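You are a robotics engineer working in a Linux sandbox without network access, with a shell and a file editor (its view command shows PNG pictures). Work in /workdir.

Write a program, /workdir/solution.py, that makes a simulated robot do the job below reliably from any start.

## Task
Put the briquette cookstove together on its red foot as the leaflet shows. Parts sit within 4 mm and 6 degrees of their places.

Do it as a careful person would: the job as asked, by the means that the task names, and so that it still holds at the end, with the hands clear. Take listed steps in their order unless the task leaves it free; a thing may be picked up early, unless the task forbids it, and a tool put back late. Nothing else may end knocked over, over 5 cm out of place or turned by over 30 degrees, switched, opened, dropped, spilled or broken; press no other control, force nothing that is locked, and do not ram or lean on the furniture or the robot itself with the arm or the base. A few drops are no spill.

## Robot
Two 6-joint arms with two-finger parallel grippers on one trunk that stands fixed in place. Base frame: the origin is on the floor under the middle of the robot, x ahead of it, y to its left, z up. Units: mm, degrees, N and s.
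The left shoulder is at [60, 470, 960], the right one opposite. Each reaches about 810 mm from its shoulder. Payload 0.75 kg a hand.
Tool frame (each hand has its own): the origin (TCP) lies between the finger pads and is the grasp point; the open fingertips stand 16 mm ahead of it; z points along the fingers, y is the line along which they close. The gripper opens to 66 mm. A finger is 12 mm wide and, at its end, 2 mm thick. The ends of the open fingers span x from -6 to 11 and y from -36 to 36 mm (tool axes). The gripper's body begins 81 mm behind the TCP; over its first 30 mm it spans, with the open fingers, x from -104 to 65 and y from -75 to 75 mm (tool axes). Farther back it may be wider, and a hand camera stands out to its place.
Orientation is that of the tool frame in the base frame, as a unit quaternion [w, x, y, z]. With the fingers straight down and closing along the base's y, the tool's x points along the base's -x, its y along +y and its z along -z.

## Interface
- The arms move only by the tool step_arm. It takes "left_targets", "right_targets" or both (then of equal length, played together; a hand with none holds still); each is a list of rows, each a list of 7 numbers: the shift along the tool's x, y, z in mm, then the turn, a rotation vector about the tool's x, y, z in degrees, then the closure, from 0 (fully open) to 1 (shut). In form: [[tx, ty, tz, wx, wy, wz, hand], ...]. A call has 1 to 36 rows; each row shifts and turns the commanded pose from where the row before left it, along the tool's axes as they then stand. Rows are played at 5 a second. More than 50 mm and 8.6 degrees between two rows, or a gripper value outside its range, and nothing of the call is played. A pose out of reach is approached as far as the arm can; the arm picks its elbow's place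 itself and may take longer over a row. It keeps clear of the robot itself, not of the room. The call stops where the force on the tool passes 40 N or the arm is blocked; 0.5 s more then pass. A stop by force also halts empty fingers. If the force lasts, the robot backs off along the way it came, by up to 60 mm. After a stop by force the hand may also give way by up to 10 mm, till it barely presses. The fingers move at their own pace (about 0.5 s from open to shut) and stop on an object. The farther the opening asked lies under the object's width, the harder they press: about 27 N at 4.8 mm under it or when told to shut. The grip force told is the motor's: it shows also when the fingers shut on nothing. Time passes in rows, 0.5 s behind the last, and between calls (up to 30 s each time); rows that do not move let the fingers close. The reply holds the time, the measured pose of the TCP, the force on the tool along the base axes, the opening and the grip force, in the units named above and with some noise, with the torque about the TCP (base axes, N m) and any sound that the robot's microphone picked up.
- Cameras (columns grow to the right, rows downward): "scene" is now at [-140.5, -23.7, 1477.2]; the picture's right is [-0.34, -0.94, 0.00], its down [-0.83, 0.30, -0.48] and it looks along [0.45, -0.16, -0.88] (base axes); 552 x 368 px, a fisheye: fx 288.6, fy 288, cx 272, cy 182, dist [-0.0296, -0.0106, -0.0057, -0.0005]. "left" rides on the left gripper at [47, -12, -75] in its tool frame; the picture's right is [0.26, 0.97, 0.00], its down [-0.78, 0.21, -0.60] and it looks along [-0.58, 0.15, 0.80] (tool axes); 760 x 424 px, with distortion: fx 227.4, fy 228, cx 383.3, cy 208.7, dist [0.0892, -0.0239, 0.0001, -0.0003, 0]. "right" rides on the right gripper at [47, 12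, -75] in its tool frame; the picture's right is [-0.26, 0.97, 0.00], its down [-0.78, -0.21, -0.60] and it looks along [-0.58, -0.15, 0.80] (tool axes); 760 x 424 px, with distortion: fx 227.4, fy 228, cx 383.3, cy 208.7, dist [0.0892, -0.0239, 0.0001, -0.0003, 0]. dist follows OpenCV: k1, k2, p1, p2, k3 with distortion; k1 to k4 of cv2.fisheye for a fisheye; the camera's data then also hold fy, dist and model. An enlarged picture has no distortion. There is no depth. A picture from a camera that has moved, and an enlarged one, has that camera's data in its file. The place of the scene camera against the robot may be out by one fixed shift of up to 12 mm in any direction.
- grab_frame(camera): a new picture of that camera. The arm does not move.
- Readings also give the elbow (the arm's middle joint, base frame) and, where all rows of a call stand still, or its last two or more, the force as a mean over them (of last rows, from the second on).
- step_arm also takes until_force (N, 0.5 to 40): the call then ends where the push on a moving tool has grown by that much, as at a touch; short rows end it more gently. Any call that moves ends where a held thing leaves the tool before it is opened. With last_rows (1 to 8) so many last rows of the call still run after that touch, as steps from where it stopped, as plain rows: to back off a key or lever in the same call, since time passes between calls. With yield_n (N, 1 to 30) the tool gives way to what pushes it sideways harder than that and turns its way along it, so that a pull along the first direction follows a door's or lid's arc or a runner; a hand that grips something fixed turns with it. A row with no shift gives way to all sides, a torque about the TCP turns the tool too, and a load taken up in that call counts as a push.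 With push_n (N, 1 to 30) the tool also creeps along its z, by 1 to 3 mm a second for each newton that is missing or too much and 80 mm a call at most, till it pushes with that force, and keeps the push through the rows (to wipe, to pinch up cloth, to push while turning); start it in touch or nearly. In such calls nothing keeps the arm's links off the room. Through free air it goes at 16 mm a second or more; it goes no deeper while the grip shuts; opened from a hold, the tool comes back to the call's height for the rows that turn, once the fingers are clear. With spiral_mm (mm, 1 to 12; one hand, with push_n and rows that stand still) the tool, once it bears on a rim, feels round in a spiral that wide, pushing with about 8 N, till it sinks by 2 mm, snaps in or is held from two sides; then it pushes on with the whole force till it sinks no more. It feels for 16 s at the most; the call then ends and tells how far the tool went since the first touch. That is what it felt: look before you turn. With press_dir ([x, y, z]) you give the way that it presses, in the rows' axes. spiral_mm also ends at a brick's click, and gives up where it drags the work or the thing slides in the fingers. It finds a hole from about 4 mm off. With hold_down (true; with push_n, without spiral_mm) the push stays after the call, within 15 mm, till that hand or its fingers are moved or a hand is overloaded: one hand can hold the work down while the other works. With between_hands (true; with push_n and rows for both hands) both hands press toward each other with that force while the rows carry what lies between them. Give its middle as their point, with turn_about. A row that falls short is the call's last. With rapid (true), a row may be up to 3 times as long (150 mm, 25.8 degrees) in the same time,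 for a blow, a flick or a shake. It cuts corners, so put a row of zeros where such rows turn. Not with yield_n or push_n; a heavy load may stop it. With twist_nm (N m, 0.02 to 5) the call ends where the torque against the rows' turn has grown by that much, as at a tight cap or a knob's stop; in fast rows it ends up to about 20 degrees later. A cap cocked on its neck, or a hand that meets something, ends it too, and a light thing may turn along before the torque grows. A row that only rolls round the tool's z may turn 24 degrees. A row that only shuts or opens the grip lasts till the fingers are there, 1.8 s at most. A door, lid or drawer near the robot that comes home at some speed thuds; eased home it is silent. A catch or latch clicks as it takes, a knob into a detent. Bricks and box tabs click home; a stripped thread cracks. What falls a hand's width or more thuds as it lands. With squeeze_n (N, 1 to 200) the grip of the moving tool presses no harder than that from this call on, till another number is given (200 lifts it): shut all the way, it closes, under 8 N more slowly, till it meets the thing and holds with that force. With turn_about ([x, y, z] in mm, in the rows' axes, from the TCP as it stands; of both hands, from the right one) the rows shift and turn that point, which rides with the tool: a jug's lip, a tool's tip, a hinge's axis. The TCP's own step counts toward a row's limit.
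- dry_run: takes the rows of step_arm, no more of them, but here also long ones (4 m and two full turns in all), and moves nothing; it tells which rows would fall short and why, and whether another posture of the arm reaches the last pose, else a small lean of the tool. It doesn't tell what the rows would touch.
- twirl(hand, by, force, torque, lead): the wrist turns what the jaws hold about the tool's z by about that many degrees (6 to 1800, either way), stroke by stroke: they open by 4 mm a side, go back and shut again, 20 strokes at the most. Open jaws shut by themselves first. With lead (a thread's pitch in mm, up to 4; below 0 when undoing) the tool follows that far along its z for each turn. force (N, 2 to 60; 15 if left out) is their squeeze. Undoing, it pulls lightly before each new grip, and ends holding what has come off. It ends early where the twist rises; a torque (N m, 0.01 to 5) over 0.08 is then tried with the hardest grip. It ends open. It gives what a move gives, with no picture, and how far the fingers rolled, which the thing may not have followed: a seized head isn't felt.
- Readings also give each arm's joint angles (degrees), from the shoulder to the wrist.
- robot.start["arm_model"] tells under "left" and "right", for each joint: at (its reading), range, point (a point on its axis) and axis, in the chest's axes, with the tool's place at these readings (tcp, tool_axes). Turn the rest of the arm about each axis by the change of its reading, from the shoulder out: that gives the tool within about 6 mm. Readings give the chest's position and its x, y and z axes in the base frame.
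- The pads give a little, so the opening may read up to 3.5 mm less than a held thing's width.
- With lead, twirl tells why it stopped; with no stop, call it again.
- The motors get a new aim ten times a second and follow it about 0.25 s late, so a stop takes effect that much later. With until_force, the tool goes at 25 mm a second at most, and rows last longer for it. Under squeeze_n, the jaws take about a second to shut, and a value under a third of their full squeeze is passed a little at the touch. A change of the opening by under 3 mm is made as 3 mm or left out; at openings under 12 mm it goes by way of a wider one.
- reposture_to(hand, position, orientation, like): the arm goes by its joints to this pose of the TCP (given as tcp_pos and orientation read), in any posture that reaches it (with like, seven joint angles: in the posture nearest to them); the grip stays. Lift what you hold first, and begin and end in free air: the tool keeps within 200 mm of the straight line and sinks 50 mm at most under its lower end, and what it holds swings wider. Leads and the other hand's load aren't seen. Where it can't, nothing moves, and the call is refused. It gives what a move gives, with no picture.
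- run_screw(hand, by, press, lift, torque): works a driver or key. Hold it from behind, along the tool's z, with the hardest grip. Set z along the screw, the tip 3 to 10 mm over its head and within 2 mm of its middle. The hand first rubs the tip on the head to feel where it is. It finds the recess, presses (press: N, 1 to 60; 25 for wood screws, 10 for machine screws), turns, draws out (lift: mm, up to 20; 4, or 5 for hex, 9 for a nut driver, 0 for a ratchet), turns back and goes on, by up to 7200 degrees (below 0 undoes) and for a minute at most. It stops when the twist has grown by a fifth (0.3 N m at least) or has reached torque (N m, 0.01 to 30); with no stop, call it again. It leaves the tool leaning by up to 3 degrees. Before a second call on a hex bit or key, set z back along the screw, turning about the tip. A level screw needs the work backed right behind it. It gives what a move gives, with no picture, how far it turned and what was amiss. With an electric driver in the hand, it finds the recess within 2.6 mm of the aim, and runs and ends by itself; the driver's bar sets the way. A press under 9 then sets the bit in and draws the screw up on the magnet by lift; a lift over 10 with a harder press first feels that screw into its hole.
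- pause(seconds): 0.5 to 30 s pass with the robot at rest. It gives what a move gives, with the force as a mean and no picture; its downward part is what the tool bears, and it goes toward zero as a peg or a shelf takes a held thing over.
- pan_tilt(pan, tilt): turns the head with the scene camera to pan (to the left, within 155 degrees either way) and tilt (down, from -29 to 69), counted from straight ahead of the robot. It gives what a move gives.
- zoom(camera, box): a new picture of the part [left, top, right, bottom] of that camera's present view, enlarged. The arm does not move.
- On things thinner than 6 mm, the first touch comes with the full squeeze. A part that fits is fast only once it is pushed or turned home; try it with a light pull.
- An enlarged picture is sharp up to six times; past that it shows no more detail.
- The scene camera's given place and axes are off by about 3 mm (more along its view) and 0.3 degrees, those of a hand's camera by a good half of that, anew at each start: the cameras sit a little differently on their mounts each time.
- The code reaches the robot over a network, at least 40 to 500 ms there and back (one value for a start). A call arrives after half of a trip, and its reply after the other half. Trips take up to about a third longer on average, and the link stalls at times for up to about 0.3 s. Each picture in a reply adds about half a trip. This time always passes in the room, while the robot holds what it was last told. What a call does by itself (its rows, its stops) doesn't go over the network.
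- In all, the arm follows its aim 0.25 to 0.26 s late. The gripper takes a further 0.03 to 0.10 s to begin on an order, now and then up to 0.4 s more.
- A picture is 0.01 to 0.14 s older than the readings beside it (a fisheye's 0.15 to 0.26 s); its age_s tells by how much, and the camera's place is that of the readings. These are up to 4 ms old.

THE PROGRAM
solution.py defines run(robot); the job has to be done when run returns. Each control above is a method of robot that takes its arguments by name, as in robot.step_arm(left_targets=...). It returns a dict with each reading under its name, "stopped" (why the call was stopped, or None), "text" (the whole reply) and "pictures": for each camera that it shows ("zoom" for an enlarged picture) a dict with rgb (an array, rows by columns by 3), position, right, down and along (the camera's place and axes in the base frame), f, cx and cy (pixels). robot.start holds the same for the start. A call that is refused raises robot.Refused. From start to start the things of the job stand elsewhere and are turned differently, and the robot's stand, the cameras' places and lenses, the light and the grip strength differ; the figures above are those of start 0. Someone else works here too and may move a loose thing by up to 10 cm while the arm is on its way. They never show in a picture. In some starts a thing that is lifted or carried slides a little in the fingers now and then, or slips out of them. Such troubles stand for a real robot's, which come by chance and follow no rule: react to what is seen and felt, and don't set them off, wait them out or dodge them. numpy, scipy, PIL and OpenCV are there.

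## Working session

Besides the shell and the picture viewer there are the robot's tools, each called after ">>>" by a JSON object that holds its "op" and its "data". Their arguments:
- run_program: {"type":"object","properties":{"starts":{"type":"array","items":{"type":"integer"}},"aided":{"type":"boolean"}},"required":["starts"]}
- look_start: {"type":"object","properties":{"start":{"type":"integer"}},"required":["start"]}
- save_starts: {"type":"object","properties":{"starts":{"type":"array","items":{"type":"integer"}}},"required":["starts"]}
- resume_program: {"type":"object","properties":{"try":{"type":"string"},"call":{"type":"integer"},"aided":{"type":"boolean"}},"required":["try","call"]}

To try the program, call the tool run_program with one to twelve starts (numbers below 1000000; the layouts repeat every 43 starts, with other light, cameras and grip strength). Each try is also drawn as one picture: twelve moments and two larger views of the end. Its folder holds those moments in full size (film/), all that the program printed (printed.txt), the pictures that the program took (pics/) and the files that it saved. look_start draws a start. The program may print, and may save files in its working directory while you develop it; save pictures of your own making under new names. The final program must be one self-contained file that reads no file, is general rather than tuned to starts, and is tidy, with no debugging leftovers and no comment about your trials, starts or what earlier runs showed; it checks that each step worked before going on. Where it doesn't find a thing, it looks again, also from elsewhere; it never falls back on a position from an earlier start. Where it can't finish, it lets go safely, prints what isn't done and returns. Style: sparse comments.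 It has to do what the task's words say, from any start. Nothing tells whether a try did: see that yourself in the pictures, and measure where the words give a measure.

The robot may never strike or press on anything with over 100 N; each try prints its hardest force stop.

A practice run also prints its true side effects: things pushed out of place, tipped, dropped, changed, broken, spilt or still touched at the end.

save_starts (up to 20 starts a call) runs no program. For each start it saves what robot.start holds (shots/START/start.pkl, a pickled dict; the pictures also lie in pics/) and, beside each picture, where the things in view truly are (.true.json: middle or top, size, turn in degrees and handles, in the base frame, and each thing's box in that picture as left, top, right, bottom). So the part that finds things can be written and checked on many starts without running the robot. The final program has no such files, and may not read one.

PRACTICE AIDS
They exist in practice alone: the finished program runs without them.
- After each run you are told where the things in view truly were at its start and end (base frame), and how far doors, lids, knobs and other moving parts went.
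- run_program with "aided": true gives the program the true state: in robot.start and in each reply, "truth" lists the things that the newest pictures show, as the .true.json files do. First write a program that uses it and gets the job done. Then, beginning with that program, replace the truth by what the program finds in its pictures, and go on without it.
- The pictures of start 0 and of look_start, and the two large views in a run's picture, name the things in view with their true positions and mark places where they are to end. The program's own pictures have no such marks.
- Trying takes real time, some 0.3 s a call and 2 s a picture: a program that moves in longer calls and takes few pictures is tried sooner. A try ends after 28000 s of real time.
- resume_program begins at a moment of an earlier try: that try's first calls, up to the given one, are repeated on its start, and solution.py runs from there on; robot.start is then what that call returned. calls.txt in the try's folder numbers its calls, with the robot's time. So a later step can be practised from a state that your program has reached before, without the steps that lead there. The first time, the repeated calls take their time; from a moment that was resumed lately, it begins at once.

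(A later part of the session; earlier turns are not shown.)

```bash
cd /workdir && cat src/c_vision.py
```

```text
# ---------------------------------------------------------------- pictures and pose fitting

class Node:
    """A frame that rides on its parent, with or without a shape."""

    def __init__(self, name, T=np.eye(4), parent=None, shape=None):
        self.name, self.T, self.parent, self.shape = name, T.copy(), parent, shape
        self.at = None

    def world(self):
        return self.parent.world() @ self.T if self.parent else self.T

    def rides_on(self, other):
        return self is other or (self.parent is not None and self.parent.rides_on(other))

    def nudge(self, d):
        self.T = self.T @ screw(d)


class Belief:
    """The joint covariance of all that is estimated. A frame counts six: mm and degrees about its own axes."""

    def __init__(self):
        self.cov, self.items = np.zeros((0, 0)), []

    def add(self, item, spread):
        item.at = slice(len(self.cov), len(self.cov) + len(spread))
        self.cov = np.pad(self.cov, (0, len(spread)))
        self.items.append(item)
        self.loosen(item, spread)
        return item

    def loosen(self, item, spread, frame=None):
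        root = np.diag(spread) if frame is None else adjoint(inv(item.world()) @ frame) * spread
        self.cov[item.at, item.at] += root @ root.T

    def stir(self, node, shift, turn):
        """Allows for a slide and a turn on the level."""
        self.loosen(node, (shift, shift, 0, 0, 0, turn), pose(p=apply(node.world(), node.shape.centre)))

    def reset(self, node, T, parent, spread=(0,) * 6):
        node.T, node.parent = T.copy(), parent
        self.cov[node.at] = self.cov[:, node.at] = 0
        self.loosen(node, spread)

    def twist(self, node, frame):
        """How the node moves with each estimated quantity, told in the given frame."""
        G = np.zeros((6, len(self.cov)))
        while node:
            if node.at:
                G[:, node.at] += adjoint(inv(frame) @ node.world())
            node = node.parent
        return G

    def between(self, node, other, frame=None):
        frame = node.world() if frame is None else frame
        return self.twist(node, frame) - self.twist(other, frame)

    def spread(self, node, other):
        G = self.between(node, other)
        return np.sqrt(np.maximum(np.diag(G @ self.cov @ G.T), 0))

    def replace(self, node, G):
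        self.cov[node.at] = G @ self.cov
        self.cov[:, node.at] = self.cov @ G.T

    def attach(self, node, parent):
        self.replace(node, self.between(node, parent))
        node.T, node.parent = inv(parent.world()) @ node.world() if parent else node.world(), parent

    def state(self):
        return self.cov.copy(), [dict(vars(item)) for item in self.items]

    def restore(self, state):
        self.cov = state[0].copy()
        for item, values in zip(self.items, state[1]):
            vars(item).update(values)

    def nudge(self, x):
        for item in self.items:
            item.nudge(x[item.at])


def camera_pose(pic):
    u, _, v = np.linalg.svd(np.c_[pic['right'], pic['down'], pic['along']])
    return pose(u @ v, pic['position'])


class View:
    """A picture and the frame of the camera that took it."""

    def __init__(self, pic, camera):
        self.pic, self.camera, self.f = pic, camera, pic['f']
        self.size = np.array(pic['rgb'].shape[1::-1])
        c = np.log(cv2.GaussianBlur(pic['rgb'].astype(np.float32), (0, 0), 0.7) + 14)
        self.tint = np.dstack([c.mean(2), c[..., 0] - c[..., 1], c[..., 1] - c[..., 2]]) * np.float32(CHANNELS)
        self.blurs = {}

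    def blurred(self, blur):
        """The colours, and the way that the edges run (as doubled angles), both spread by so many pixels."""
        if blur not in self.blurs:
            g = cv2.Sobel(self.tint, -1, 1, 0) / 4 + 1j * cv2.Sobel(self.tint, -1, 0, 1) / 4
            size = norm(g) + 1e-6
            ways = (g * g).sum(2) * np.tanh(size / 0.15) / size ** 2
            self.blurs[blur] = [cv2.GaussianBlur(image, (0, 0), 0.7 * blur) for image in (self.tint, np.dstack([ways.real, ways.imag]))]
        return self.blurs[blur]

    def pixels(self, X):
        pic = self.pic
        z = np.maximum(X[..., 2], 1e-3)
        a, b = X[..., 0] / z, X[..., 1] / z
        if pic.get('model') == 'fisheye':
            r = np.hypot(a, b) + 1e-9
            t = np.arctan(r)
            g = t * np.polyval([*pic['dist'][::-1], 1], t * t) / r
            a, b = a * g, b * g
        elif 'dist' in pic:
            k1, k2, p1, p2, k3 = pic['dist']
            r2 = np.minimum(a * a + b * b, 3.6)
            g = 1 + k1 * r2 + k2 * r2 ** 2 + k3 * r2 ** 3
            a, b = a * g + 2 * p1 * a * b + p2 * (r2 + 2 * a * a), b * g + p1 * (r2 + 2 * b * b) + 2 * p2 * a * b
        return np.stack([pic['cx'] + self.f * a, pic['cy'] + pic.get('fy', self.f) * b], -1)

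    def project(self, P):
        return self.pixels(apply(inv(self.camera.world()), P))

    def inside(self, uv, border=3):
        return ((uv > border) & (uv < self.size - 1 - border)).all(-1)

    def sample(self, uv, image=None):
        uv = uv.astype(np.float32)
        return cv2.remap(self.tint if image is None else image, uv[..., 0], uv[..., 1], cv2.INTER_LINEAR,
                         borderMode=cv2.BORDER_REPLICATE)


def first_hit(bodies, eye, rays, swell):
    best, what, who = np.full(len(rays), np.inf), np.zeros(len(rays), int), np.full(len(rays), None)
    for body in bodies:
        T = inv(body.world())
        o, d = apply(T, eye), rays @ T[:3, :3].T
        to = body.shape.centre - o
        near = np.flatnonzero(to @ to - np.maximum(d @ to, 0) ** 2 < (body.shape.radius + body.shape.margin + 1) ** 2)
        if len(near):
            t, material = body.shape.cast(o, d[near], swell)
            nearer = t < best[near]
            best[near[nearer]], what[near[nearer]], who[near[nearer]] = t[nearer], material[nearer], body
    return best, what, who


class Trace:
    """The edge points of one body that a view should show, with the change of colour expected across each."""

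    def __init__(self, view, body, others, count=260):
        self.view, self.body = view, body
        W, C, shape = body.world(), view.camera.world(), body.shape
        eye = C[:3, 3]
        self.scale = view.f / max(apply(inv(C), apply(W, shape.centre))[2], 0.5 * norm(apply(W, shape.centre) - eye))
        P, D = shape.edges(apply(inv(W), eye), max(3.0 / self.scale, shape.radius * 12 / count))
        X, along = apply(W, P), D @ W[:3, :3].T
        rays, depth = unit(X - eye), norm(X - eye)
        across = np.cross(rays, along)
        keep = view.inside(view.project(X)) & (rays @ C[:3, 2] > 0.4) & (norm(across) > 0.25)
        P, D, X, rays, depth, across = (a[keep] for a in (P, D, X, rays, depth, unit(across)))
        keep = first_hit(others, eye, rays, -0.35)[0] > depth - 0.5
        P, D, X, rays, depth, across = (a[keep] for a in (P, D, X, rays, depth, across))
        step = across * max(0.9, 1.2 / self.scale)
        sides = [first_hit(others, eye, unit(X + s * step - eye), 0.0) for s in (1, -1)]
        keep = np.all([(t > depth - np.where(who == body, 24, 7)) & (m != ROBOT) for t, m, who in sides], 0)
        ma, mb = sides[0][1], sides[1][1]
        self.P, self.D, self.across = P[keep], D[keep], (across @ W[:3, :3])[keep]
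        ma, mb = ma[keep], mb[keep]
        change = (TINT[ma] - TINT[mb]) * CHANNELS
        shaded = (np.minimum(ma, mb) == BARE) & (norm(self.P[:, :2]) < shape.bore + 0.5)
        self.signed = (norm(change) > 0.3) & ((ma != STEEL) & (mb != STEEL) | (norm(change) > 0.9)) & ~shaded
        self.change = unit(change)
        self.outline = (ma != mb) | (shape.material == STEEL)
        # Beside the table, and in the shadow under a rim, the background may be as dark as the part.
        ground = eye + rays[keep] * (TABLE - eye[2]) / np.minimum(rays[keep, 2:], -1e-3)
        shadow = shape.distance(apply(inv(W), ground + 10 * UP)) < -0.5
        murky = (ma + mb == BARE + BLACK) & ((ground[:, 0] < 390) | (np.abs(ground[:, 1]) > 750) | shadow)
        self.owed = np.where(murky, 0.3, 1.0)
        self.place()

    def place(self):
        T = inv(self.view.camera.world()) @ self.body.world()
        self.X = apply(T, self.P)
        self.uv = self.view.pixels(self.X)
        self.t = unit(self.view.pixels(apply(T, self.P + 0.2 * self.D)) - self.uv)
        n = self.t[:, ::-1] * (1, -1)
        side = self.view.pixels(apply(T, self.P + 0.2 * self.across)) - self.uv
        self.n = n * np.where((n * side).sum(1) < 0, -1, 1)[:, None]

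    def jacobian(self):
        """How each point moves in the picture as the body shifts and turns."""
        R = self.view.camera.world()[:3, :3].T @ self.body.world()[:3, :3]
        slope = np.stack([self.view.pixels(self.X + 0.1 * e) - self.uv for e in R.T], 2) * 10
        return np.concatenate([slope, np.radians(np.cross(self.P[:, None], slope))], 2)

    def agreement(self, uv, blur):
        """For each of several placings of the points, how much of an edge the blurred picture has there."""
        tint, ways = self.view.blurred(blur)
        d, (x, y) = self.n[:, None] * 1.2 * blur, self.n.T
        signed = np.einsum('nkc,nc->nk', self.view.sample(uv + d, tint) - self.view.sample(uv - d, tint), self.change) / 0.3
        either = np.einsum('nkc,cn->nk', self.view.sample(uv, ways), [x * x - y * y, 2 * x * y]) * (0.5 + 0.6 * blur)
        return np.where(self.outline, 1.0, 0.4) @ np.tanh(np.where(self.signed[:, None], signed, either))

    def match(self, reach):
        """Finds the picture's edge along each normal, within reach pixels."""
        self.place()
        n = int(np.ceil(reach)) + 2
        s = np.arange(-n, n + 1.0)
        uv = self.uv[:, None] + s[:, None] * self.n[:, None]
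        profile = sum(self.view.sample(uv + k * self.t[:, None]) for k in (-1.5, 0, 1.5)) / 3
        g = profile[:, 2:] - profile[:, :-2]
        r = np.where(self.signed[:, None], np.einsum('nkc,nc->nk', g, self.change), norm(g))
        a, b, c, s = r[:, :-2], r[:, 1:-1], r[:, 2:], s[2:-2]
        worth = np.where((b >= a) & (b > c), np.sqrt(np.clip(b, 0, 0.6)), 0) * np.exp(-0.7 * (s / reach) ** 2)
        k = worth.argmax(1)
        i = np.arange(len(k))
        a, b, c = a[i, k], b[i, k], c[i, k]
        self.offset = s[k] + np.clip((a - c) / (2 * np.minimum(a - 2 * b + c, -1e-6)), -0.5, 0.5)
        self.strength = np.clip((b - 0.03) / 0.12, 0, 1) * (worth[i, k] > 0)
        self.found = self.uv + self.offset[:, None] * self.n

    def detail(self):
        """For each point, how clear an edge lies right on it."""
        close = max(1.5, 0.6 * self.scale)
        self.match(close)
        return self.strength * (np.abs(self.offset) < close)

    def confirmed(self, tolerance):
        """Which of the points have an edge close by."""
        close = max(1.2, tolerance * self.scale)
        self.match(close)
        return (np.abs(self.offset) < close) & (self.strength > 0.15)

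    def leverage(self):
        """How far each point moves across its edge as the body shifts and turns."""
        return np.einsum('nik,ni->nk', self.jacobian(), self.n)


def traces_of(views, bodies, others, count=260):
    traces = []
    for view in views:
        C = view.camera.world()
        for body in bodies:
            X = apply(inv(C) @ body.world(), body.shape.centre)
            slack = view.f * body.shape.radius / max(X[2], 1)
            if X[2] > 10 and view.inside(view.pixels(X), -slack):
                traces.append(Trace(view, body, others, count))
    return [t for t in traces if len(t.P) >= 4]


GOOD = 0.85
DICE = np.random.default_rng(0)


class Fit:
    """Moves what is believed, as far as its covariance allows, until the bodies' edges lie on those in the views."""

    def __init__(self, belief, views, bodies, others):
        self.belief, self.views, self.bodies, self.others = belief, views, bodies, others
        size, axes = np.linalg.eigh(belief.cov)
        self.root = axes[:, size > 1e-8] * np.sqrt(size[size > 1e-8])
        self.before = belief.state()
        self.x = np.zeros(self.root.shape[1])
        self.H = np.eye(len(self.x))
        self.traces, self.rivals, self.merit = [], [], 1.0

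    def undo(self):
        self.after = self.belief.state()
        self.belief.restore(self.before)
        return self

    def adopt(self):
        """Takes the fit over; the poorer it is, the more of the former doubt stays."""
        kept = np.clip((GOOD - self.merit) / 0.25, 0, 1) ** 2
        self.belief.restore(self.after)
        self.belief.cov = kept * self.before[0] + (1 - kept) * self.root @ np.linalg.solve(self.H, self.root.T)
        return self

    def move(self, dx):
        self.x = self.x + dx
        self.belief.nudge(self.root @ dx)
        return self

    def trace(self, count):
        self.traces = traces_of(self.views, self.bodies, self.others, count)
        for t in self.traces:
            t.G = self.belief.between(t.body, t.view.camera) @ self.root

    def step(self, reach):
        H, g = np.eye(len(self.x)), -self.x
        for t in self.traces:
            t.place()
            r = ((t.found - t.uv) * t.n).sum(1)
            gate = max(0.7 + reach / 3, 0.7 * reach * t.scale)
            noise = np.hypot(0.5, 0.25 * t.scale) * np.sqrt(1 + len(r) / 40)
            w = t.strength * np.where(t.outline, 1, 0.5) / (1 + (r / gate) ** 2) ** 2 / noise ** 2
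            J = t.leverage()
            known = J.T @ (J * w[:, None])
            damp = t.G.T @ np.linalg.inv(np.eye(6) + known * 0.12 ** 2)
            H, g = H + damp @ known @ t.G, g + damp @ J.T @ (w * r)
        self.H = H
        self.move(np.linalg.solve(H, g))

    def search(self, tries=2500, within=np.inf):
        """A search from blurred to sharp over what is believed possible, or within so many mm. Notes the runners-up."""
        self.trace(90)
        if not self.traces:
            return self
        Js = [t.jacobian() @ t.G for t in self.traces]
        count = sum(len(J) for J in Js)
        size, axes = np.linalg.eigh(sum(np.einsum('nik,nil->kl', J, J) / t.scale ** 2 for t, J in zip(self.traces, Js)) / count)
        axes = (axes / np.sqrt(1 + size / within ** 2))[:, size > min(0.1, 0.1 * size.max())]
        Js = [J @ axes for J in Js]
        swing = {v: np.sqrt(np.concatenate([(J ** 2).sum((1, 2)) for t, J in zip(self.traces, Js) if t.view is v]).mean())
                 for v in {t.view for t in self.traces}}
        x = DICE.normal(size=(tries, axes.shape[1])) * 1.3
        x[0] = 0
        for level in (0.16, 0.11, 0.075, 0.05, 0.03):
            score, H = 0, np.eye(x.shape[1])
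            for t, J in zip(self.traces, Js):
                blur = max(1, round(level * swing[t.view]))
                score = score + t.agreement((t.uv[..., None] + J @ x.T).transpose(0, 2, 1), blur) / count
                H += np.einsum('nik,nil->kl', J, J) * 3 / (count * blur ** 2)
            x, best = x[np.argsort(0.003 * ((self.x + x @ axes.T) ** 2).sum(1) - score)], []
            while len(x) and len(best) < tries // 60:
                best.append(x[0])
                x = x[((x - x[0]) @ H * (x - x[0])).sum(1) > 3]
            x = np.repeat(best, 24, 0)
            x = np.vstack([best, x + DICE.multivariate_normal(0 * x[0], np.linalg.inv(H), len(x))])
        self.rivals = [self.x + axes @ x for x in best[1:4]]
        return self.move(axes @ best[0])

    def refine(self, reaches=(4, 2.5, 1.5, 1)):
        """Reaches are in mm at the body."""
        for reach in reaches:
            self.trace(260)
            for _ in range(2):
                for t in self.traces:
                    t.match(max(1.6 + reach / 2, reach * t.scale))
                self.step(reach)
                self.step(reach)
        return self

    def support(self, body=None, tolerance=0.9, view=None):
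        """The share of the outline that the pictures confirm, and the number of points behind it."""
        good = count = 0
        for t in self.traces:
            if body in (None, t.body) and view in (None, t.view):
                seen = t.confirmed(tolerance)
                good, count = good + (seen & t.outline).sum(), count + np.maximum(seen, t.owed)[t.outline].sum()
        return good / max(count, 1), count

    def firmness(self, body):
        """The same share for that motion of the body which the pictures rule out the least."""
        sure = told = np.diag(np.repeat([1, np.radians(body.shape.radius) ** 2], 3))
        for t in self.traces:
            if t.body is body:
                good = t.confirmed(0.9)
                J = t.leverage() * (np.where(t.outline, 1, 0.5) * np.maximum(good, t.owed) ** 0.5)[:, None] / t.scale
                sure, told = sure + J[good].T @ J[good], told + J.T @ J
        return eigh(sure, told)[0][0]

    def judge(self, focus):
        """Rates the fit by how well the bodies in focus are seen, and sets it aside."""
        shares = {body: [self.support(body, view=view) for view in self.views] for body in focus}
        self.missed = [body for body in focus if not self.confirms(body) or any(s < 0.3 and n > 40 for s, n in shares[body])]
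        least = min(self.support(body)[0] - 0.8 * max(0.6 - self.firmness(body), 0) for body in focus)
        self.merit = (least + self.support()[0]) / 2 - 0.2 * bool(self.missed)
        return self.undo()

    def confirms(self, body):
        share, count = self.support(body)
        return share > 0.55 and count >= 10

    def refutes(self, body, tolerance=0.9):
        share, count = self.support(body, tolerance)
        return share < 0.45 and count >= 20


def better(fit, rival, margin=0.03):
    return rival if rival.merit > fit.merit + margin else fit
```

```bash
cd /workdir && cat src/d_table.py src/e_arm.py
```

```text
# ---------------------------------------------------------------- finding things on the table

class TableMap:
    """A picture laid flat on the table, as differences from the bare table's colour."""
    CELL = 4.0

    def __init__(self, view, solids):
        self.view, self.eye = view, view.camera.world()[:3, 3]
        self.xy = np.stack(np.meshgrid(np.arange(160, 860, self.CELL), np.arange(-760, 760, self.CELL), indexing='ij'), -1)
        x, y = self.xy.transpose(2, 0, 1)
        tint, seen = self.layer(0, solids)
        middle = seen & (x > 380) & (x < 720) & (np.abs(y) < 560)
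        terms = np.stack([(x / 500) ** i * (y / 500) ** j for i in range(3) for j in range(3 - i)], -1)
        self.bare = np.median(tint[middle], 0)
        for limit in (0.25, 0.15, 0.1):
            clean = middle & (norm(tint - self.bare) < limit)
            self.bare = terms @ np.linalg.lstsq(terms[clean], tint[clean], rcond=None)[0]
        self.clear = norm(tint - self.bare) < 0.25
        self.edge = x[(self.clear[:, np.abs(y[0]) < 450].mean(1) > 0.5).argmax(), 0] + 8

    def is_bare(self, spot, radius):
        return self.clear[norm(self.xy - spot) < radius].mean() > 0.9

    def find_leaflet(self):
        """It stands at the back of the table, and the arms have to keep off it."""
        belief, view = Belief(), View(self.view.pic, Node('scene', self.view.camera.world()))
        leaflet = belief.add(Node('leaflet', flat(self.edge + 445, 0, TABLE), None, make_leaflet()), (30, 100, 0, 0, 0, 8))
        Fit(belief, [view], [leaflet], [leaflet]).search().refine((12, 6, 3))
        return Node('leaflet', leaflet.T, None, leaflet.shape)

    def layer(self, height, solids):
        """The colours at that height over the table, and where no known solid is in the line of sight."""
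        P = np.dstack([self.xy, np.full(self.xy.shape[:2], TABLE + height)])
        uv, free = self.view.project(P), np.isinf(first_hit(solids, self.eye, unit(P - self.eye).reshape(-1, 3), 3.0)[0])
        return self.view.sample(uv), self.view.inside(uv) & free.reshape(P.shape[:2])

    def peaks(self, score, radius, count):
        for _ in range(count):
            cell = np.unravel_index(score.argmax(), score.shape)
            score[norm(self.xy - self.xy[cell]) < max(radius, 30)] = -np.inf
            yield cell

    def spots(self, material, radius, height, solids, edge):
        """The likeliest places on the bare table of a thing of that colour and size."""
        tint, seen = self.layer(height, solids)
        change = ((tint - self.bare) * (seen & (self.xy[..., 0] > edge))[..., None]).astype(np.float32)
        differs = np.minimum(norm(change) / 0.3, 1)
        n = int(radius / self.CELL) + 6
        r = np.hypot(*np.mgrid[-n:n + 1, -n:n + 1]) * self.CELL
        disc, around = r <= radius, (r > radius + 8) & (r < radius + 22)
        colour = cv2.filter2D(change, -1, disc / disc.sum())
        score = cv2.filter2D(differs, -1, disc / disc.sum() - 0.6 * around / around.sum())
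        wanted = TINT[material] * CHANNELS
        score -= 0.3 * norm(colour - wanted) / norm(wanted).clip(0.7)
        return [self.xy[cell] for cell in self.peaks(score, radius, 8)]

    def glimpses(self, material, radius, solids, edge):
        """Points of the table or the solids that show that material's colour rather than their own."""
        P = np.dstack([self.xy, np.full(self.xy.shape[:2], TABLE)])
        rays, (tint, seen) = unit(P - self.eye), self.layer(0, [])
        depth, ground = (a.reshape(seen.shape) for a in first_hit(solids, self.eye, rays.reshape(-1, 3), 1.0)[:2])
        own, wanted = (norm((tint - self.bare - TINT[m] * CHANNELS) * (0.3, 1, 1)) for m in (ground, material))
        seen &= (ground != ROBOT) & (self.xy[..., 0] > edge) & (np.abs(self.xy[..., 1]) < 720)
        score = cv2.GaussianBlur(np.clip((own - wanted) / 0.1, 0, 1) * np.exp(-wanted / 0.3) * seen, (0, 0), 0.6 * radius / self.CELL)
        self.score = score.copy()
        points = self.eye + rays * np.minimum(depth, norm(P - self.eye))[..., None]
        return [points[cell] for cell in self.peaks(score, radius, 5)]


# ---------------------------------------------------------------- the arms

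class Trouble(Exception):
    """A step that did not work out."""


UPPER, FORE, WRIST, BEND = 305.9, 300.0, 199.8, 11.23
LOWEST, HIGHEST = np.array([-170, -100, 24, -165, 14, -168]), np.array([170, 68, 170, 165, 120, 168])
PLAY = np.array([0.13, 1.2, 0.24, 0.1, 0.08, 0.1])
OFFSETS = np.array([1.3, 0.5, 0.5, 3.5, 2.5, 2, 7, 5, 2])
OPEN = 66.0


def tool(p, heading, tilt):
    """Fingers down, closing level, and leant by tilt so that they point towards the heading."""
    return pose(rot_z(heading) @ rot_y(180 - tilt), p)


class Arm:
    """One arm. Its joint offsets and the shift of its base are learnt from what its camera sees."""

    def __init__(self, robot, belief, side):
        start = robot.start
        self.robot, self.belief, self.side, self.name = robot, belief, side, 'left' if side > 0 else 'right'
        self.shoulder = np.add(start['chest position'], (60, 470 * side, 0))
        self.error = np.zeros(9)
        belief.add(self, self.error)
        self.commanded = self.pose_in(start)
        self.q = self.inverse(self.commanded)
        self.hand = belief.add(Node('hand', self.commanded), (0.6, 0.6, 0.6, 0.2, 0.2, 0.2))
        self.distrust()
        self.mount = inv(self.commanded) @ camera_pose(start['pictures'][self.name])
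        self.camera = belief.add(Node(self.name, self.mount, self.hand), (1.4, 1.4, 2.2, 0.25, 0.25, 0.25))
        self.shapes = make_finger(1), make_finger(-1), make_palm(side), make_link(FORE, 38), make_link(UPPER, 38)
        self.lag, self.heading = np.array([0, -0.7, 0.2, 0, -0.2, 0]), np.zeros(6)
        self.free_lag = self.lag
        self.opening = self.asked = start[self.name + '_opening']
        self.held = self.grip = self.taken = None
        self.setbacks = 0

    def nudge(self, d):
        self.error = self.error + d

    def distrust(self):
        """Allows for as much error in the joints and the base as an arm has before anything is learnt."""
        root = np.zeros((len(self.belief.cov), 9))
        root[self.at], root[self.hand.at] = np.diag(OFFSETS), self.sensitivity(self.q) * OFFSETS
        self.belief.cov += root @ root.T

    def pose_in(self, reply):
        w, x, y, z = reply[self.name + '_orientation']
        return pose(Rotation.from_quat([x, y, z, w]).as_matrix(), reply[self.name + '_tcp_pos'])

    def frames(self, q):
        upper = pose(rot_z(q[0]) @ rot_y(q[1] + BEND), self.shoulder)
        fore = pose(rot_z(q[0]) @ rot_y(q[1] + q[2]), apply(upper, UPPER * UP))
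        R = fore[:3, :3] @ rot_z(q[3]) @ rot_y(q[4]) @ rot_z(q[5])
        return pose(R, apply(fore, FORE * UP) + WRIST * R[:, 2]), fore, upper

    def inverse(self, T):
        d = T[:3, 3] - WRIST * T[:3, 2] - self.shoulder
        span = np.clip(norm(d), 20, UPPER + FORE - 0.01)
        rise = np.degrees(np.arctan2(norm(d[:2]), d[2]))
        upper = rise - np.degrees(np.arccos((UPPER ** 2 + span ** 2 - FORE ** 2) / (2 * UPPER * span)))
        fore = rise + np.degrees(np.arccos((FORE ** 2 + span ** 2 - UPPER ** 2) / (2 * FORE * span)))
        M = (rot_z(bearing(d)) @ rot_y(fore)).T @ T[:3, :3]
        return np.array([bearing(d), upper - BEND, fore - upper + BEND, bearing(M[:, 2]), lean_of(M), bearing((-M[2, 0], M[2, 1]))])

    def model(self, q):
        return shifted(self.frames(q + self.error[:6])[0], self.error[6:])

    def sensitivity(self, q):
        back = inv(self.model(q))
        turns = [unscrew(back @ self.model(q + 0.1 * e)) * 10 for e in np.eye(6)]
        return np.c_[np.transpose(turns), np.vstack([back[:3, :3], np.zeros((3, 3))])]

    def joints_for(self, T):
        """The joint readings at which the hand is truly at T, or None."""
        residual = inv(self.model(self.q)) @ self.hand.T
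        q = self.inverse(shifted(T @ inv(residual), -self.error[6:])) - self.error[:6]
        return q if ((q > LOWEST) & (q < HIGHEST)).all() else None

    def strain(self, T):
        """How awkward the posture for T is: little when easy, infinite when out of reach."""
        q = self.joints_for(T)
        if q is None:
            return np.inf
        over = np.maximum([(52 - q[2]) / 14, (38 - q[4]) / 12, (abs(q[3]) - 50) / 40, (abs(q[5]) - 110) / 30, (q[2] - 150) / 10], 0)
        return (over ** 2).sum() + (q[5] / 200) ** 2

    def bodies(self, T=None, opening=None):
        """The arm's own solids, as it is or as it would be at T."""
        q = self.q if T is None else self.joints_for(T)
        return self.bodies_at(q, self.hand if T is None else Node('hand', T), self.opening if opening is None else opening)

    def bodies_at(self, q, hand, opening):
        _, fore, upper = self.frames(q)
        frames = flat(0, opening / 2, 0), flat(0, -opening / 2, 0), np.eye(4), fore, upper
        return [Node(self.name, *body) for body in zip(frames, (hand, hand, hand, None, None), self.shapes)]

    def follow(self, reading):
        """Carries the hand's estimated pose over to a new reading."""
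        q = self.inverse(reading)
        old, new = self.model(self.q), self.model(q)
        step = unscrew(inv(old) @ new)
        way = norm(step[:3]) + 3 * norm(step[3:])
        kept = np.exp(-way / 200)
        G = kept * self.belief.twist(self.hand, self.hand.T)
        G[:, self.at] = self.sensitivity(q) - kept * self.sensitivity(self.q)
        self.belief.replace(self.hand, G)
        self.belief.loosen(self.hand, np.repeat([0.8, 0.25], 3) * np.sqrt(1 - kept ** 2 + 0.03 * min(way, 2)))
        self.hand.T, self.q = new @ screw(kept * unscrew(inv(old) @ self.hand.T)), q

    def take(self, reply):
        self.follow(self.pose_in(reply))
        self.opening = reply[self.name + '_opening']
        self.force = np.array(reply[self.name + '_wrist_force'])

    def send(self, rows):
        closure = max(1 - self.asked / OPEN, 0.0)
        for i in range(0, len(rows), 36):
            batch = [[*map(float, row), closure] for row in rows[i:i + 36]]
            reply = self.robot.step_arm(**{self.name + '_targets': batch})
            self.take(reply)
            if reply['stopped']:
                self.commanded = self.pose_in(reply)
                raise Trouble('the %s arm was %s' % (self.name, reply['stopped']))
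            if 'out of reach' in reply['text']:
                self.fall_short()

    def fall_short(self):
        """The robot has cut the command down to what the arm can do."""
        self.commanded = self.frames(self.q + self.lag + PLAY * self.heading)[0]
        raise Trouble('the %s arm fell short' % self.name)

    def rows_to(self, T):
        step = unscrew(inv(self.commanded) @ T)
        n = int(max(norm(step[:3]) / 48, norm(step[3:]) / 8.4)) + 1
        self.commanded = T
        return [np.r_[rotvec(np.radians(step[3:]) * i / n).T @ step[:3], step[3:]] / n for i in range(n)]

    def play(self, way, pace=30.0):
        """Moves through the joint readings of way, pace mm a row, leading each joint by its play and its learnt lag."""
        rows, q = [], self.q
        for goal in way:
            length = norm(self.model(goal)[:3, 3] - self.model(q)[:3, 3])
            n = int(max(length, 7 * np.abs(goal - q).max()) / pace) + 1
            self.heading = np.clip(self.heading + (goal - q) / 0.06, -1, 1)
            for point in np.linspace(q, goal, n + 1)[1:]:
                rows += self.rows_to(self.frames(point + self.lag + PLAY * self.heading)[0])
            q = goal
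        self.send(rows + [np.zeros(6)])
        if np.abs(q - self.q).max() > 8:
            self.fall_short()
        self.lag = self.lag + 0.7 * np.clip(q - self.q, -1.5, 1.5)

    def reach(self, T):
        q = self.joints_for(T)
        if q is None:
            raise Trouble('a place is out of the %s arm\'s reach' % self.name)
        return q

    def straight(self, T, pace=12.0):
        start = self.hand.T
        step = unscrew(inv(start) @ T)
        n = int(norm(step[:3]) / 15) + 1
        self.play([self.reach(start @ screw(step * (i + 1) / n)) for i in range(n)], pace)

    def lift(self, height):
        """Goes straight up, and on till the sag under a load is made good."""
        goal = shifted(self.hand.T, UP * height)
        for _ in range(3):
            self.straight(goal)
            if self.miss(goal)[2] > -7:
                break
        self.free_lag = self.lag

    def ease(self, T, point=(0, 0, 0)):
        """A short step that brings a point of the hand to its place, sparing the shoulder a reversal through its play."""
        goal = self.reach(T)
        back = self.q[1] - goal[1]
        if 0 < back < 0.6:
            J = adjoint(inv(pose(T[:3, :3].T, point))) @ self.sensitivity(goal)[:, :6] * np.c_[[3, 3, 0.5, 1.5, 1.5, 1.5]]
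            goal = goal + back * np.insert(np.linalg.lstsq(np.delete(J, 1, 1), -J[:, 1], rcond=None)[0], 1, 1)
        self.play([goal], 8.0)

    def miss(self, T, point=(0, 0, 0)):
        return apply(self.hand.T, point) - apply(T, point)

    def descend(self, T, tolerance, point=(0, 0, 0), stride=12.0):
        """Comes down to T in ever shorter steps, then corrects until the point is within tolerance."""
        for _ in range(int(self.miss(T, point)[2] / stride) + 5):
            height = self.miss(T, point)[2]
            self.ease(shifted(T, UP * (max(height - stride, height / 3) if height > 6 else 0)), point)
            if norm(self.miss(T, point) * (1, 1, 0.5)) < tolerance:
                return
            if self.force[2] > 18 and self.miss(T, point)[2] > max(height - 1, 3):
                raise Trouble('the %s hand has come down on something' % self.name)

    def wiggle(self, radius):
        """Leads the hand once round a small level circle."""
        start = self.commanded
        way = [shifted(start, polar(radius, a)) for a in range(0, 361, 45)] + [start, start]
        self.send([row for T in way for row in self.rows_to(T)])

    def relax(self):
        """Takes off whatever push the hand bears on things with."""
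        self.heading, self.lag = np.zeros(6), self.free_lag
        self.play([self.q])
        self.lag = self.free_lag

    def fingers(self, opening):
        self.asked = opening
        self.send([np.zeros(6)] * 3)

    def is_gripping(self):
        return max(self.grip.width - 4.5, 1.0) < self.opening < self.grip.width + 4

    def is_empty(self):
        return self.opening < 0.8

    def overlap(self):
        """The share of the pads' span that is still on the held part."""
        slid = apply(inv(self.held.T), TIP)[2] - apply(inv(self.taken), TIP)[2]
        return 1 - slid / (self.grip.top - self.grip.low)
```

```bash
cd /workdir && cat src/f_bench.py
```

```text
# ---------------------------------------------------------------- the workbench: seeing and travelling

# Of each thing: the radius and height of its blot when it is loose on the table, and the turn after which it looks the same.
BLOTS = dict(foot=(78, 12, 120), grate=(52, 10, 120), ring=(54, 14, 120), block=(42, 20, 180), holder=(42, 12, 180),
             liner=(42, 36, 0), jacket=(56, 50, 0), cup=(30, 11, 0), pillar=(12, 6, 360), rest=(18, 5, 360))
# In the leaflet's order: what each part rests on, and how far from its axis and how high.
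SEATS = dict(cup=('foot', 0, 14), pillar=('foot', SOCKET_RADIUS, 14.7), grate=('foot', 0, 66.7), liner=('grate', 0, 4.4),
             jacket=('grate', 0, 4.7), ring=('jacket', 0, 92.4), rest=('ring', SLOT_RADIUS, 13))
# The slender parts stand in a rack, at this height; out of it they lie flat.
RACKS = dict(block=('pillar', 6), holder=('rest', 10))
LAYS = dict(pillar=pose(rot_y(90), (-31, 0, 5.8)), rest=pose(rot_y(90) @ rot_z(90), (-31, 0, 3)))
LOOKOUTS = (400, 400, 0), (500, 330, -60)


def on_table(thing, x, y, yaw):
    return flat(x, y, TABLE, yaw) @ LAYS.get(thing.name, np.eye(4))


def ghost(part, T):
    return Node(part.name, T, None, part.shape)


def clearance(movers, obstacles, table=True):
    """The least gap between two sets of bodies, beyond their margins."""
    gap = 80.0
    placed = [(o.shape, o.world()) for o in obstacles]
    centres = np.array([apply(W, shape.centre) for shape, W in placed]).reshape(-1, 3)
    radii = np.array([shape.radius + shape.margin for shape, _ in placed])
    for shape, W in ((body.shape, body.world()) for body in movers):
        P = apply(W, shape.points)
        if table:
            gap = min(gap, P[:, 2].min() - TABLE - shape.margin)
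        for i in np.flatnonzero(norm(centres - apply(W, shape.centre)) - radii - shape.radius - shape.margin < gap):
            near = P[norm(P - centres[i]) < radii[i] + gap + shape.margin]
            if len(near):
                other, frame = placed[i]
                gap = min(gap, other.distance(apply(inv(frame), near)).min() - shape.margin - other.margin)
    return gap


class Bench:
    def __init__(self, robot):
        self.robot, self.belief, self.shapes = robot, Belief(), make_shapes()
        self.left, self.right = self.arms = [Arm(robot, self.belief, side) for side in (1, -1)]
        self.lenses = dict(robot.start['pictures'])
        self.things = {name: self.add(name) for name in BLOTS if name not in LAYS}
        self.stock = {name: [thing] for name, thing in self.things.items()}
        for name in LAYS:
            rack = self.rack_of(name)
            self.stock[name] = [self.add(name, T, rack, (0.5, 0.5, 0, 1.2, 1.2, 1.5)) for T in self.places(name, rack)]
        self.parts, self.missing = [], list(self.things.values())
        self.fixtures = [Node('platform', shape=make_platform())]
        self.scene = None
        for arm in self.arms:
            self.gauge(arm, View(self.lenses[arm.name], arm.camera))

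    def other(self, arm):
        return self.arms[arm is self.left]

    def carrier(self):
        return next((arm for arm in self.arms if arm.held), None)

    def add(self, name, T=np.eye(4), parent=None, spread=(0,) * 6):
        return self.belief.add(Node(name, T, parent, self.shapes[name]), spread)

    def group(self, node):
        return [p for p in self.parts if p.rides_on(node)]

    def apart_from(self, node):
        return [p for p in self.parts if not p.rides_on(node)]

    def loose(self):
        return [p for p in self.parts if p.parent is None]

    def solids(self):
        return self.parts + self.left.bodies() + self.right.bodies()

    def rack_of(self, name):
        return next((self.things[rack] for rack, (content, _) in RACKS.items() if content == name), None)

    def places(self, name, support):
        """Where such parts stand on that rack or support."""
        if support.name in RACKS:
            return [flat(0, k * RACK_PITCH, RACKS[support.name][1]) for k in (-1, 0, 1)]
        _, radius, height = SEATS[name]
        turn = flat(0, 0, 0, yaw_of(self.things['foot'].T) - yaw_of(support.world()) if name == 'ring' else 0)
        return [turn @ pose(rot_z(a), polar(radius, a, height)) for a in (THIRDS if radius else (0,))]

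    def vacant(self, name, support):
        taken = [p.T[:3, 3] for p in self.parts if p.name == name and p.parent is support]
        return [T for T in self.places(name, support) if all(norm(T[:3, 3] - p) > 25 for p in taken)]

    def set_loose(self, thing, T, shift, turn):
        self.belief.reset(thing, T, None)
        self.belief.stir(thing, shift, turn)

    # ------------------------------------------------------------ pictures

    def snap(self, camera, points=None):
        """A new picture, enlarged round the points if there are any."""
        if points is None:
            pic = self.robot.grab_frame(camera=camera.name)['pictures'][camera.name]
        else:
            lens = View(self.lenses[camera.name], camera)
            uv = np.clip(lens.project(points), 0, lens.size - 1)
            frame = np.array([1.0, 1.0]) if camera is self.scene else lens.size / lens.size[1]
            half = frame * np.clip((np.ptp(uv, axis=0) / 2 / frame).max() + 6, 36, lens.size[1] / 2 - 2)
            middle = np.clip((uv.min(0) + uv.max(0)) / 2, half, lens.size - 1 - half)
            box = [int(v) for v in (*(middle - half), *(middle + half))]
            pic = self.robot.zoom(camera=camera.name, box=box)['pictures']['zoom']
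        for arm in self.arms:
            if camera is arm.camera:
                arm.follow(camera_pose(pic) @ inv(arm.mount))
        return View(pic, camera)

    def extent(self, bodies, margin=0.0):
        P = np.vstack([apply(b.world(), b.shape.corners) for b in bodies])
        return np.vstack([P + margin * s * e for e in np.eye(3) for s in (1, -1)])

    def doubt(self, body, camera):
        spread = self.belief.spread(body, camera)
        return norm(spread[:3]) + np.radians(norm(spread[3:])) * body.shape.radius

    def fit(self, views, focus, bodies=None):
        """The best of a fit from the present belief and fits after ever narrower searches; it is not yet adopted."""
        def new():
            return Fit(self.belief, views, bodies or self.parts, self.solids())

        fit = new().refine((2.5, 1.5, 1)).judge(focus)
        if fit.merit < GOOD or max(self.doubt(body, view.camera) for view in views for body in focus) > 8:
            wide = new().search().refine().judge(focus)
            fit = better(fit, wide, 0)
            for x in wide.rivals:
                if fit.merit < GOOD:
                    fit = better(fit, new().move(x).refine().judge(focus))
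        for within in (6, 2.5):
            if fit.merit < GOOD:
                fit = better(fit, new().move(fit.x).search(within=within).refine((within / 2, 1.3, 1)).judge(focus))
        return fit

    def loose_fit(self, views, focus):
        """A fit that allows for hands that are further off than believed, and for a part that has slid in the fingers."""
        state, carrier, fits = self.belief.state(), next((arm for arm in self.arms if arm.held in focus), None), []
        for arm in self.arms:
            self.belief.loosen(arm.hand, (3, 3, 3, 1, 1, 1))
        if carrier and len(focus) > 1:
            for view in views:
                fit = self.fit([view], [body for body in focus if body is not carrier.held], self.apart_from(carrier.held))
                if not fit.missed:
                    fit.adopt()
        for slide in (0, -9, -18, 9):
            if carrier:
                self.belief.reset(carrier.held, carrier.taken @ flat(0, 0, slide), carrier.hand)
                self.belief.loosen(carrier.held, (4.5, 1, 4.5, 3, 10, 3), carrier.hand.T)
            fits.append(self.fit(views, focus))
            if fits[-1].merit > GOOD or not carrier:
                break
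        self.belief.restore(state)
        return max(fits, key=lambda f: f.merit)

    def gauge(self, arm, view=None):
        """Finds the fingertips in the hand's own picture, till it is known how the camera sits."""
        if self.belief.spread(arm.camera, arm.hand)[:3].max() > 0.6:
            view, bodies = view or self.snap(arm.camera), arm.bodies()
            fit = Fit(self.belief, [view], bodies[:2], self.parts + bodies).search().refine()
            seen = sum(t.confirmed(0.9).mean() > 0.78 for t in fit.traces) == 2
            fit.undo()
            if seen:
                fit.adopt()
            note('gauge', arm.name, seen, unscrew(inv(arm.mount) @ arm.camera.T), self.belief.spread(arm.camera, arm.hand) * 10)

    def look(self, cameras, focus, points):
        """Fits all that the cameras see round the points. The bodies in focus have to be where they are believed to be."""
        for thing in self.loose():
            self.belief.stir(thing, 0.15, 0.1)
        views = [self.snap(c, None if max(self.doubt(b, c) for b in focus) > 14 else points) for c in cameras]
        fit = self.fit(views, focus)
        if fit.merit < GOOD:
            fit = better(fit, self.loose_fit(views, focus))
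        if fit.missed:
            raise Trouble('the %s is not seen where it should be' % fit.missed[0].name)
        fit.adopt()
        doubted = [thing for thing in self.loose() if fit.refutes(thing)]
        for thing in doubted:
            self.belief.stir(thing, 3, 2)
        if doubted:
            self.review()

    # ------------------------------------------------------------ the survey

    def overview(self, test):
        """Enlarged views of the whole table, and the loose things for which the test of their fit holds."""
        views = [self.snap(self.scene, [(x, y + dy, TABLE) for x in (330, 760) for dy in (-250, 250)]) for y in (380, 0, -380)]
        fit = Fit(self.belief, views, self.parts, self.solids()).refine((1.5,))
        picked = [thing for thing in self.loose() if test(fit, thing)]
        fit.undo()
        return views, picked

    def review(self):
        for thing in self.overview(lambda fit, thing: fit.refutes(thing, 4))[1]:
            raise Trouble('the %s has been moved' % thing.name)

    def survey(self):
        """With the empty hands out of the way, finds every loose thing that is not where it was last seen."""
        for arm in self.arms:
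            self.park(arm)
        if self.scene is None:
            self.face_table()
        self.map = TableMap(self.snap(self.scene), self.solids())
        views, moved = self.overview(lambda fit, thing: fit.support(thing)[1] >= 20 and not fit.confirms(thing))
        for thing in moved:
            self.lose(thing)
        self.seek(self.map, views)
        for (x, y, heading), arm in product(LOOKOUTS, self.arms):
            if self.missing and not self.carrier():
                self.travel(arm, tool((x, y * arm.side, 1020), heading * arm.side, 0))
                views = [self.snap(arm.camera)]
                Fit(self.belief, views, self.parts, self.solids()).search().refine().undo().adopt()
                self.seek(TableMap(views[0], self.solids()), views)
                self.park(arm)

    def face_table(self):
        self.robot.pan_tilt(pan=0, tilt=48)
        self.robot.pause(seconds=0.5)
        pic = self.lenses['scene'] = self.robot.grab_frame(camera='scene')['pictures']['scene']
        self.scene = self.belief.add(Node('scene', camera_pose(pic)), (6, 6, 6, 0.3, 0.3, 0.3))
        self.fixtures.append(TableMap(View(pic, self.scene), self.solids()).find_leaflet())

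    def lose(self, thing):
        self.parts = self.apart_from(thing)
        self.missing.append(thing)

    def seek(self, table, views):
        for thing in sorted(self.missing, key=lambda t: t.name in LAYS):
            group = [thing] + [p for parts in self.stock.values() for p in parts
                               if p is not thing and p.rides_on(thing) and p not in self.missing]
            state = self.belief.state()
            if (thing.parent and self.find_in_place(group, table.view.camera)) or self.find_on_table(group, table, views):
                self.parts += group
                self.missing.remove(thing)
            else:
                self.belief.restore(state)

    def find_in_place(self, group, camera):
        """A part that got away may stand in a free place nearby, or lean in its mouth."""
        part, state, best = group[0], self.belief.state(), (0.7, None)
        last, solids = part.world()[:3, 3], self.solids() + group
        for support in {self.rack_of(part.name), self.things[SEATS[part.name][0]]} & set(self.parts):
            for offset in self.vacant(part.name, support):
                if norm((apply(support.world(), offset[:3, 3]) - last)[:2]) < 60:
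                    views = [self.snap(camera, self.extent([ghost(part, support.world() @ offset)], 35))]
                    for rise, spread, bonus in ((0, (1, 1, 1, 1.5, 1.5, 3), 0.1), (9, (1.5, 1.5, 4, 12, 12, 5), 0)):
                        self.belief.reset(part, shifted(offset, UP * rise), support, spread)
                        fit = Fit(self.belief, views, self.parts + group, solids).search().refine()
                        share = fit.confirms(part) * fit.support(part)[0] + bonus
                        best = max(best, (share, fit.undo()), key=lambda b: b[0])
                        self.belief.restore(state)
        return best[1] and best[1].adopt()

    def find_on_table(self, group, table, views):
        thing, solids, guesses = group[0], self.solids() + group, []
        (radius, height, period), last = BLOTS[thing.name], thing.world()[:2, 3]
        spots = table.spots(thing.shape.material, radius, height, self.solids(), self.map.edge)
        for spot in sorted(spots, key=lambda s: norm(s - last) > 40):
            if any(norm(other.T[:2, 3] - spot) < 40 for other in self.loose()):
                continue
            view = min(views, key=lambda v: norm(v.project(np.r_[spot, TABLE]) - v.size / 2))
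            for yaw in range(0, period or 1, 30):
                self.set_loose(thing, on_table(thing, *spot, yaw), 22, 10 if period else 0)
                fit = Fit(self.belief, [view], group, solids).search(1200).refine((5, 2.5, 1.5))
                share, count = fit.support()
                guesses.append((share * min(count / 60, 1), thing.T))
                fit.undo()
            if max(share for share, _ in guesses) > 0.75:
                break
        best = (0.7 if thing.name in LAYS else 0.55, None)
        for _, T in sorted(guesses, key=lambda g: -g[0])[:3]:
            self.set_loose(thing, T, 5, 3 if period else 0)
            views = [self.snap(table.view.camera, self.extent(group, 15))]
            rough = Fit(self.belief, views, group, solids).search(1200).refine((4, 2))
            if period == 120:
                thing.T = self.best_twist(views, [thing], solids, range(-60, 60, 3))
            if len(group) > 1:
                thing.T = self.best_twist(views, group, solids, range(0, 360, period or 360))
            fit = Fit(self.belief, views, group, solids).refine()
            share = fit.confirms(thing) * self.has_room(thing) * fit.support(thing)[0]
            note('find', thing.name, unscrew(thing.T), share, fit.support(thing)[1])
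            best = max(best, (share, fit.undo()), key=lambda b: b[0])
            rough.undo()
            if share > 0.85:
                break
        return best[1] and best[1].adopt()

    def has_room(self, thing):
        x, y, _ = apply(thing.T, thing.shape.centre)
        return x > self.map.edge - 10 and abs(y) < 720 and clearance([thing], self.parts + self.fixtures, False) > -12

    def best_twist(self, views, bodies, solids, yaws):
        """The first body's pose, turned about its axis to where the views show the most edges, inner ones too."""
        body, T, scores = bodies[0], bodies[0].T, []
        for yaw in yaws:
            body.T = T @ flat(0, 0, 0, yaw)
            scores.append(np.concatenate([[0], *(t.detail() for t in traces_of(views, bodies, solids))]).mean())
        body.T = T
        return T @ flat(0, 0, 0, yaws[np.argmax(scores)])

    # ------------------------------------------------------------ travelling

    def obstacles(self, arm):
        return self.apart_from(arm.hand) + self.fixtures + self.other(arm).bodies()

    def room(self, arm, q, obstacles, table=True):
        hand = Node('hand', arm.model(q))
        load = [Node(p.name, p.T, hand, p.shape) for p in self.group(arm.hand)]
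        return clearance(arm.bodies_at(q, hand, max(arm.opening, arm.asked)) + load, obstacles, table)

    def raised(self, arm, T, height):
        """Joints for T lifted to that height, drawn in and stood upright as far as the reach needs."""
        T = shifted(T, UP * max(height - T[2, 3], 0))
        inward = unit((arm.shoulder - T[:3, 3]) * (1, 1, 0))
        for pull in range(0, 300, 15):
            for upright in (0, 10, 20):
                q = arm.joints_for(shifted(T @ pose(rot_y(upright)), pull * inward))
                if q is not None:
                    return q
        return arm.q

    def route(self, arm, T):
        """The lowest way to T that keeps well clear of everything, and by how much it falls short of that."""
        goal, obstacles = arm.reach(T), self.obstacles(arm)
        wanted = (30 if arm.held else 18) + (1.5 * norm(self.belief.spread(arm.hand, self.scene)[:3]) if self.scene else 0)
        ends = [(arm.model(q)[:3, 3], self.room(arm, q, obstacles)) for q in (arm.q, goal)]
        far, ways = norm(arm.miss(T)[:2]) > 120, []
        lowest = max(min(arm.hand.T[2, 3], T[2, 3]), TABLE + 145 * (far and not arm.held))
        for height in lowest + np.array([0, 30, 60, 90, 120, 160, 200, 250, 300]):
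            way, shortfall = [arm.q, self.raised(arm, arm.hand.T, height), self.raised(arm, T, height), goal], 0
            if far:
                way.insert(2, self.raised(arm, arm.model((way[1] + way[2]) / 2), height))
            for a, b in zip(way, way[1:]):
                for q in np.linspace(a, b, int(np.abs(b - a).max() / 2.5) + 2)[1:]:
                    p = arm.model(q)[:3, 3]
                    needed = min(wanted, *(gap + 0.2 * norm((p - end)[:2]) - 2 for end, gap in ends))
                    shortfall = max(shortfall, needed - self.room(arm, q, obstacles))
            ways.append((shortfall, way))
            if shortfall <= 0:
                break
        return min(ways, key=lambda w: w[0])

    def travel(self, arm, T, first=True):
        """Goes to T, after sending the other arm away if it is in the way."""
        goal, other = arm.reach(T), self.other(arm)
        if first and self.room(arm, goal, other.bodies()) < min(15, self.room(arm, goal, [])):
            self.park(other, False)
        shortfall, way = self.route(arm, T)
        if first and shortfall > 4:
            self.park(other, False)
            shortfall, way = self.route(arm, T)
        if shortfall > 10:
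            raise Trouble('there is no clear way for the %s hand' % arm.name)
        arm.play([b for a, b in zip(way, way[1:]) if np.abs(b - a).max() > 0.3] or [goal], 16 if arm.held else 30)
        arm.free_lag = arm.lag

    def park(self, arm, first=True):
        T = tool((280, 590 * arm.side, 1030), 28 * arm.side, 0)
        if norm(arm.miss(T)) > 30 and not arm.held:
            self.travel(arm, T, first)

    def watch(self, arm, target, ghosts, eye):
        """Posts the idle hand where its camera sees the target points past the ghosts, from another side than eye."""
        middle = target.mean(0)
        solids = self.apart_from(self.other(arm).hand) + self.fixtures + ghosts
        posts = []
        for turn, distance, elevation, sight in product(range(-60, 61, 15), (220, 270, 330), (20, 30, 42), (42, 54)):
            heading = bearing(middle - arm.shoulder) + turn
            camera = middle + distance * polar(-np.cos(np.radians(elevation)), heading, np.sin(np.radians(elevation)))
            T = tool(camera, heading, 90 - elevation - sight) @ pose(p=-arm.mount[:3, 3])
            cost = 0.5 * arm.strain(T) + distance / 200 + elevation / 40 + 1.5 * (unit(camera - middle) @ unit(eye - middle)) ** 2
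            posts.append((cost + 0.5 * min(norm(arm.miss(T)) / 60, 1), T, camera))
        best = (np.inf, None)
        for cost, T, camera in sorted(posts, key=lambda p: p[0]):
            if cost >= best[0]:
                break
            hidden = first_hit(solids, camera, unit(target - camera), -0.5)[0] < norm(target - camera) - 25
            cost += 4 * hidden.mean()
            if cost < best[0] and clearance(arm.bodies(T, OPEN), solids) > 28 and self.route(arm, T)[0] < 5:
                best = (cost, T)
        if best[1] is None:
            self.park(arm, False)
            return self.scene
        if norm(unscrew(inv(arm.hand.T) @ best[1]) * (1, 1, 1, 5, 5, 5)) > 25:
            self.travel(arm, best[1], False)
        if arm.asked < OPEN:
            arm.fingers(OPEN)
        return arm.camera
```

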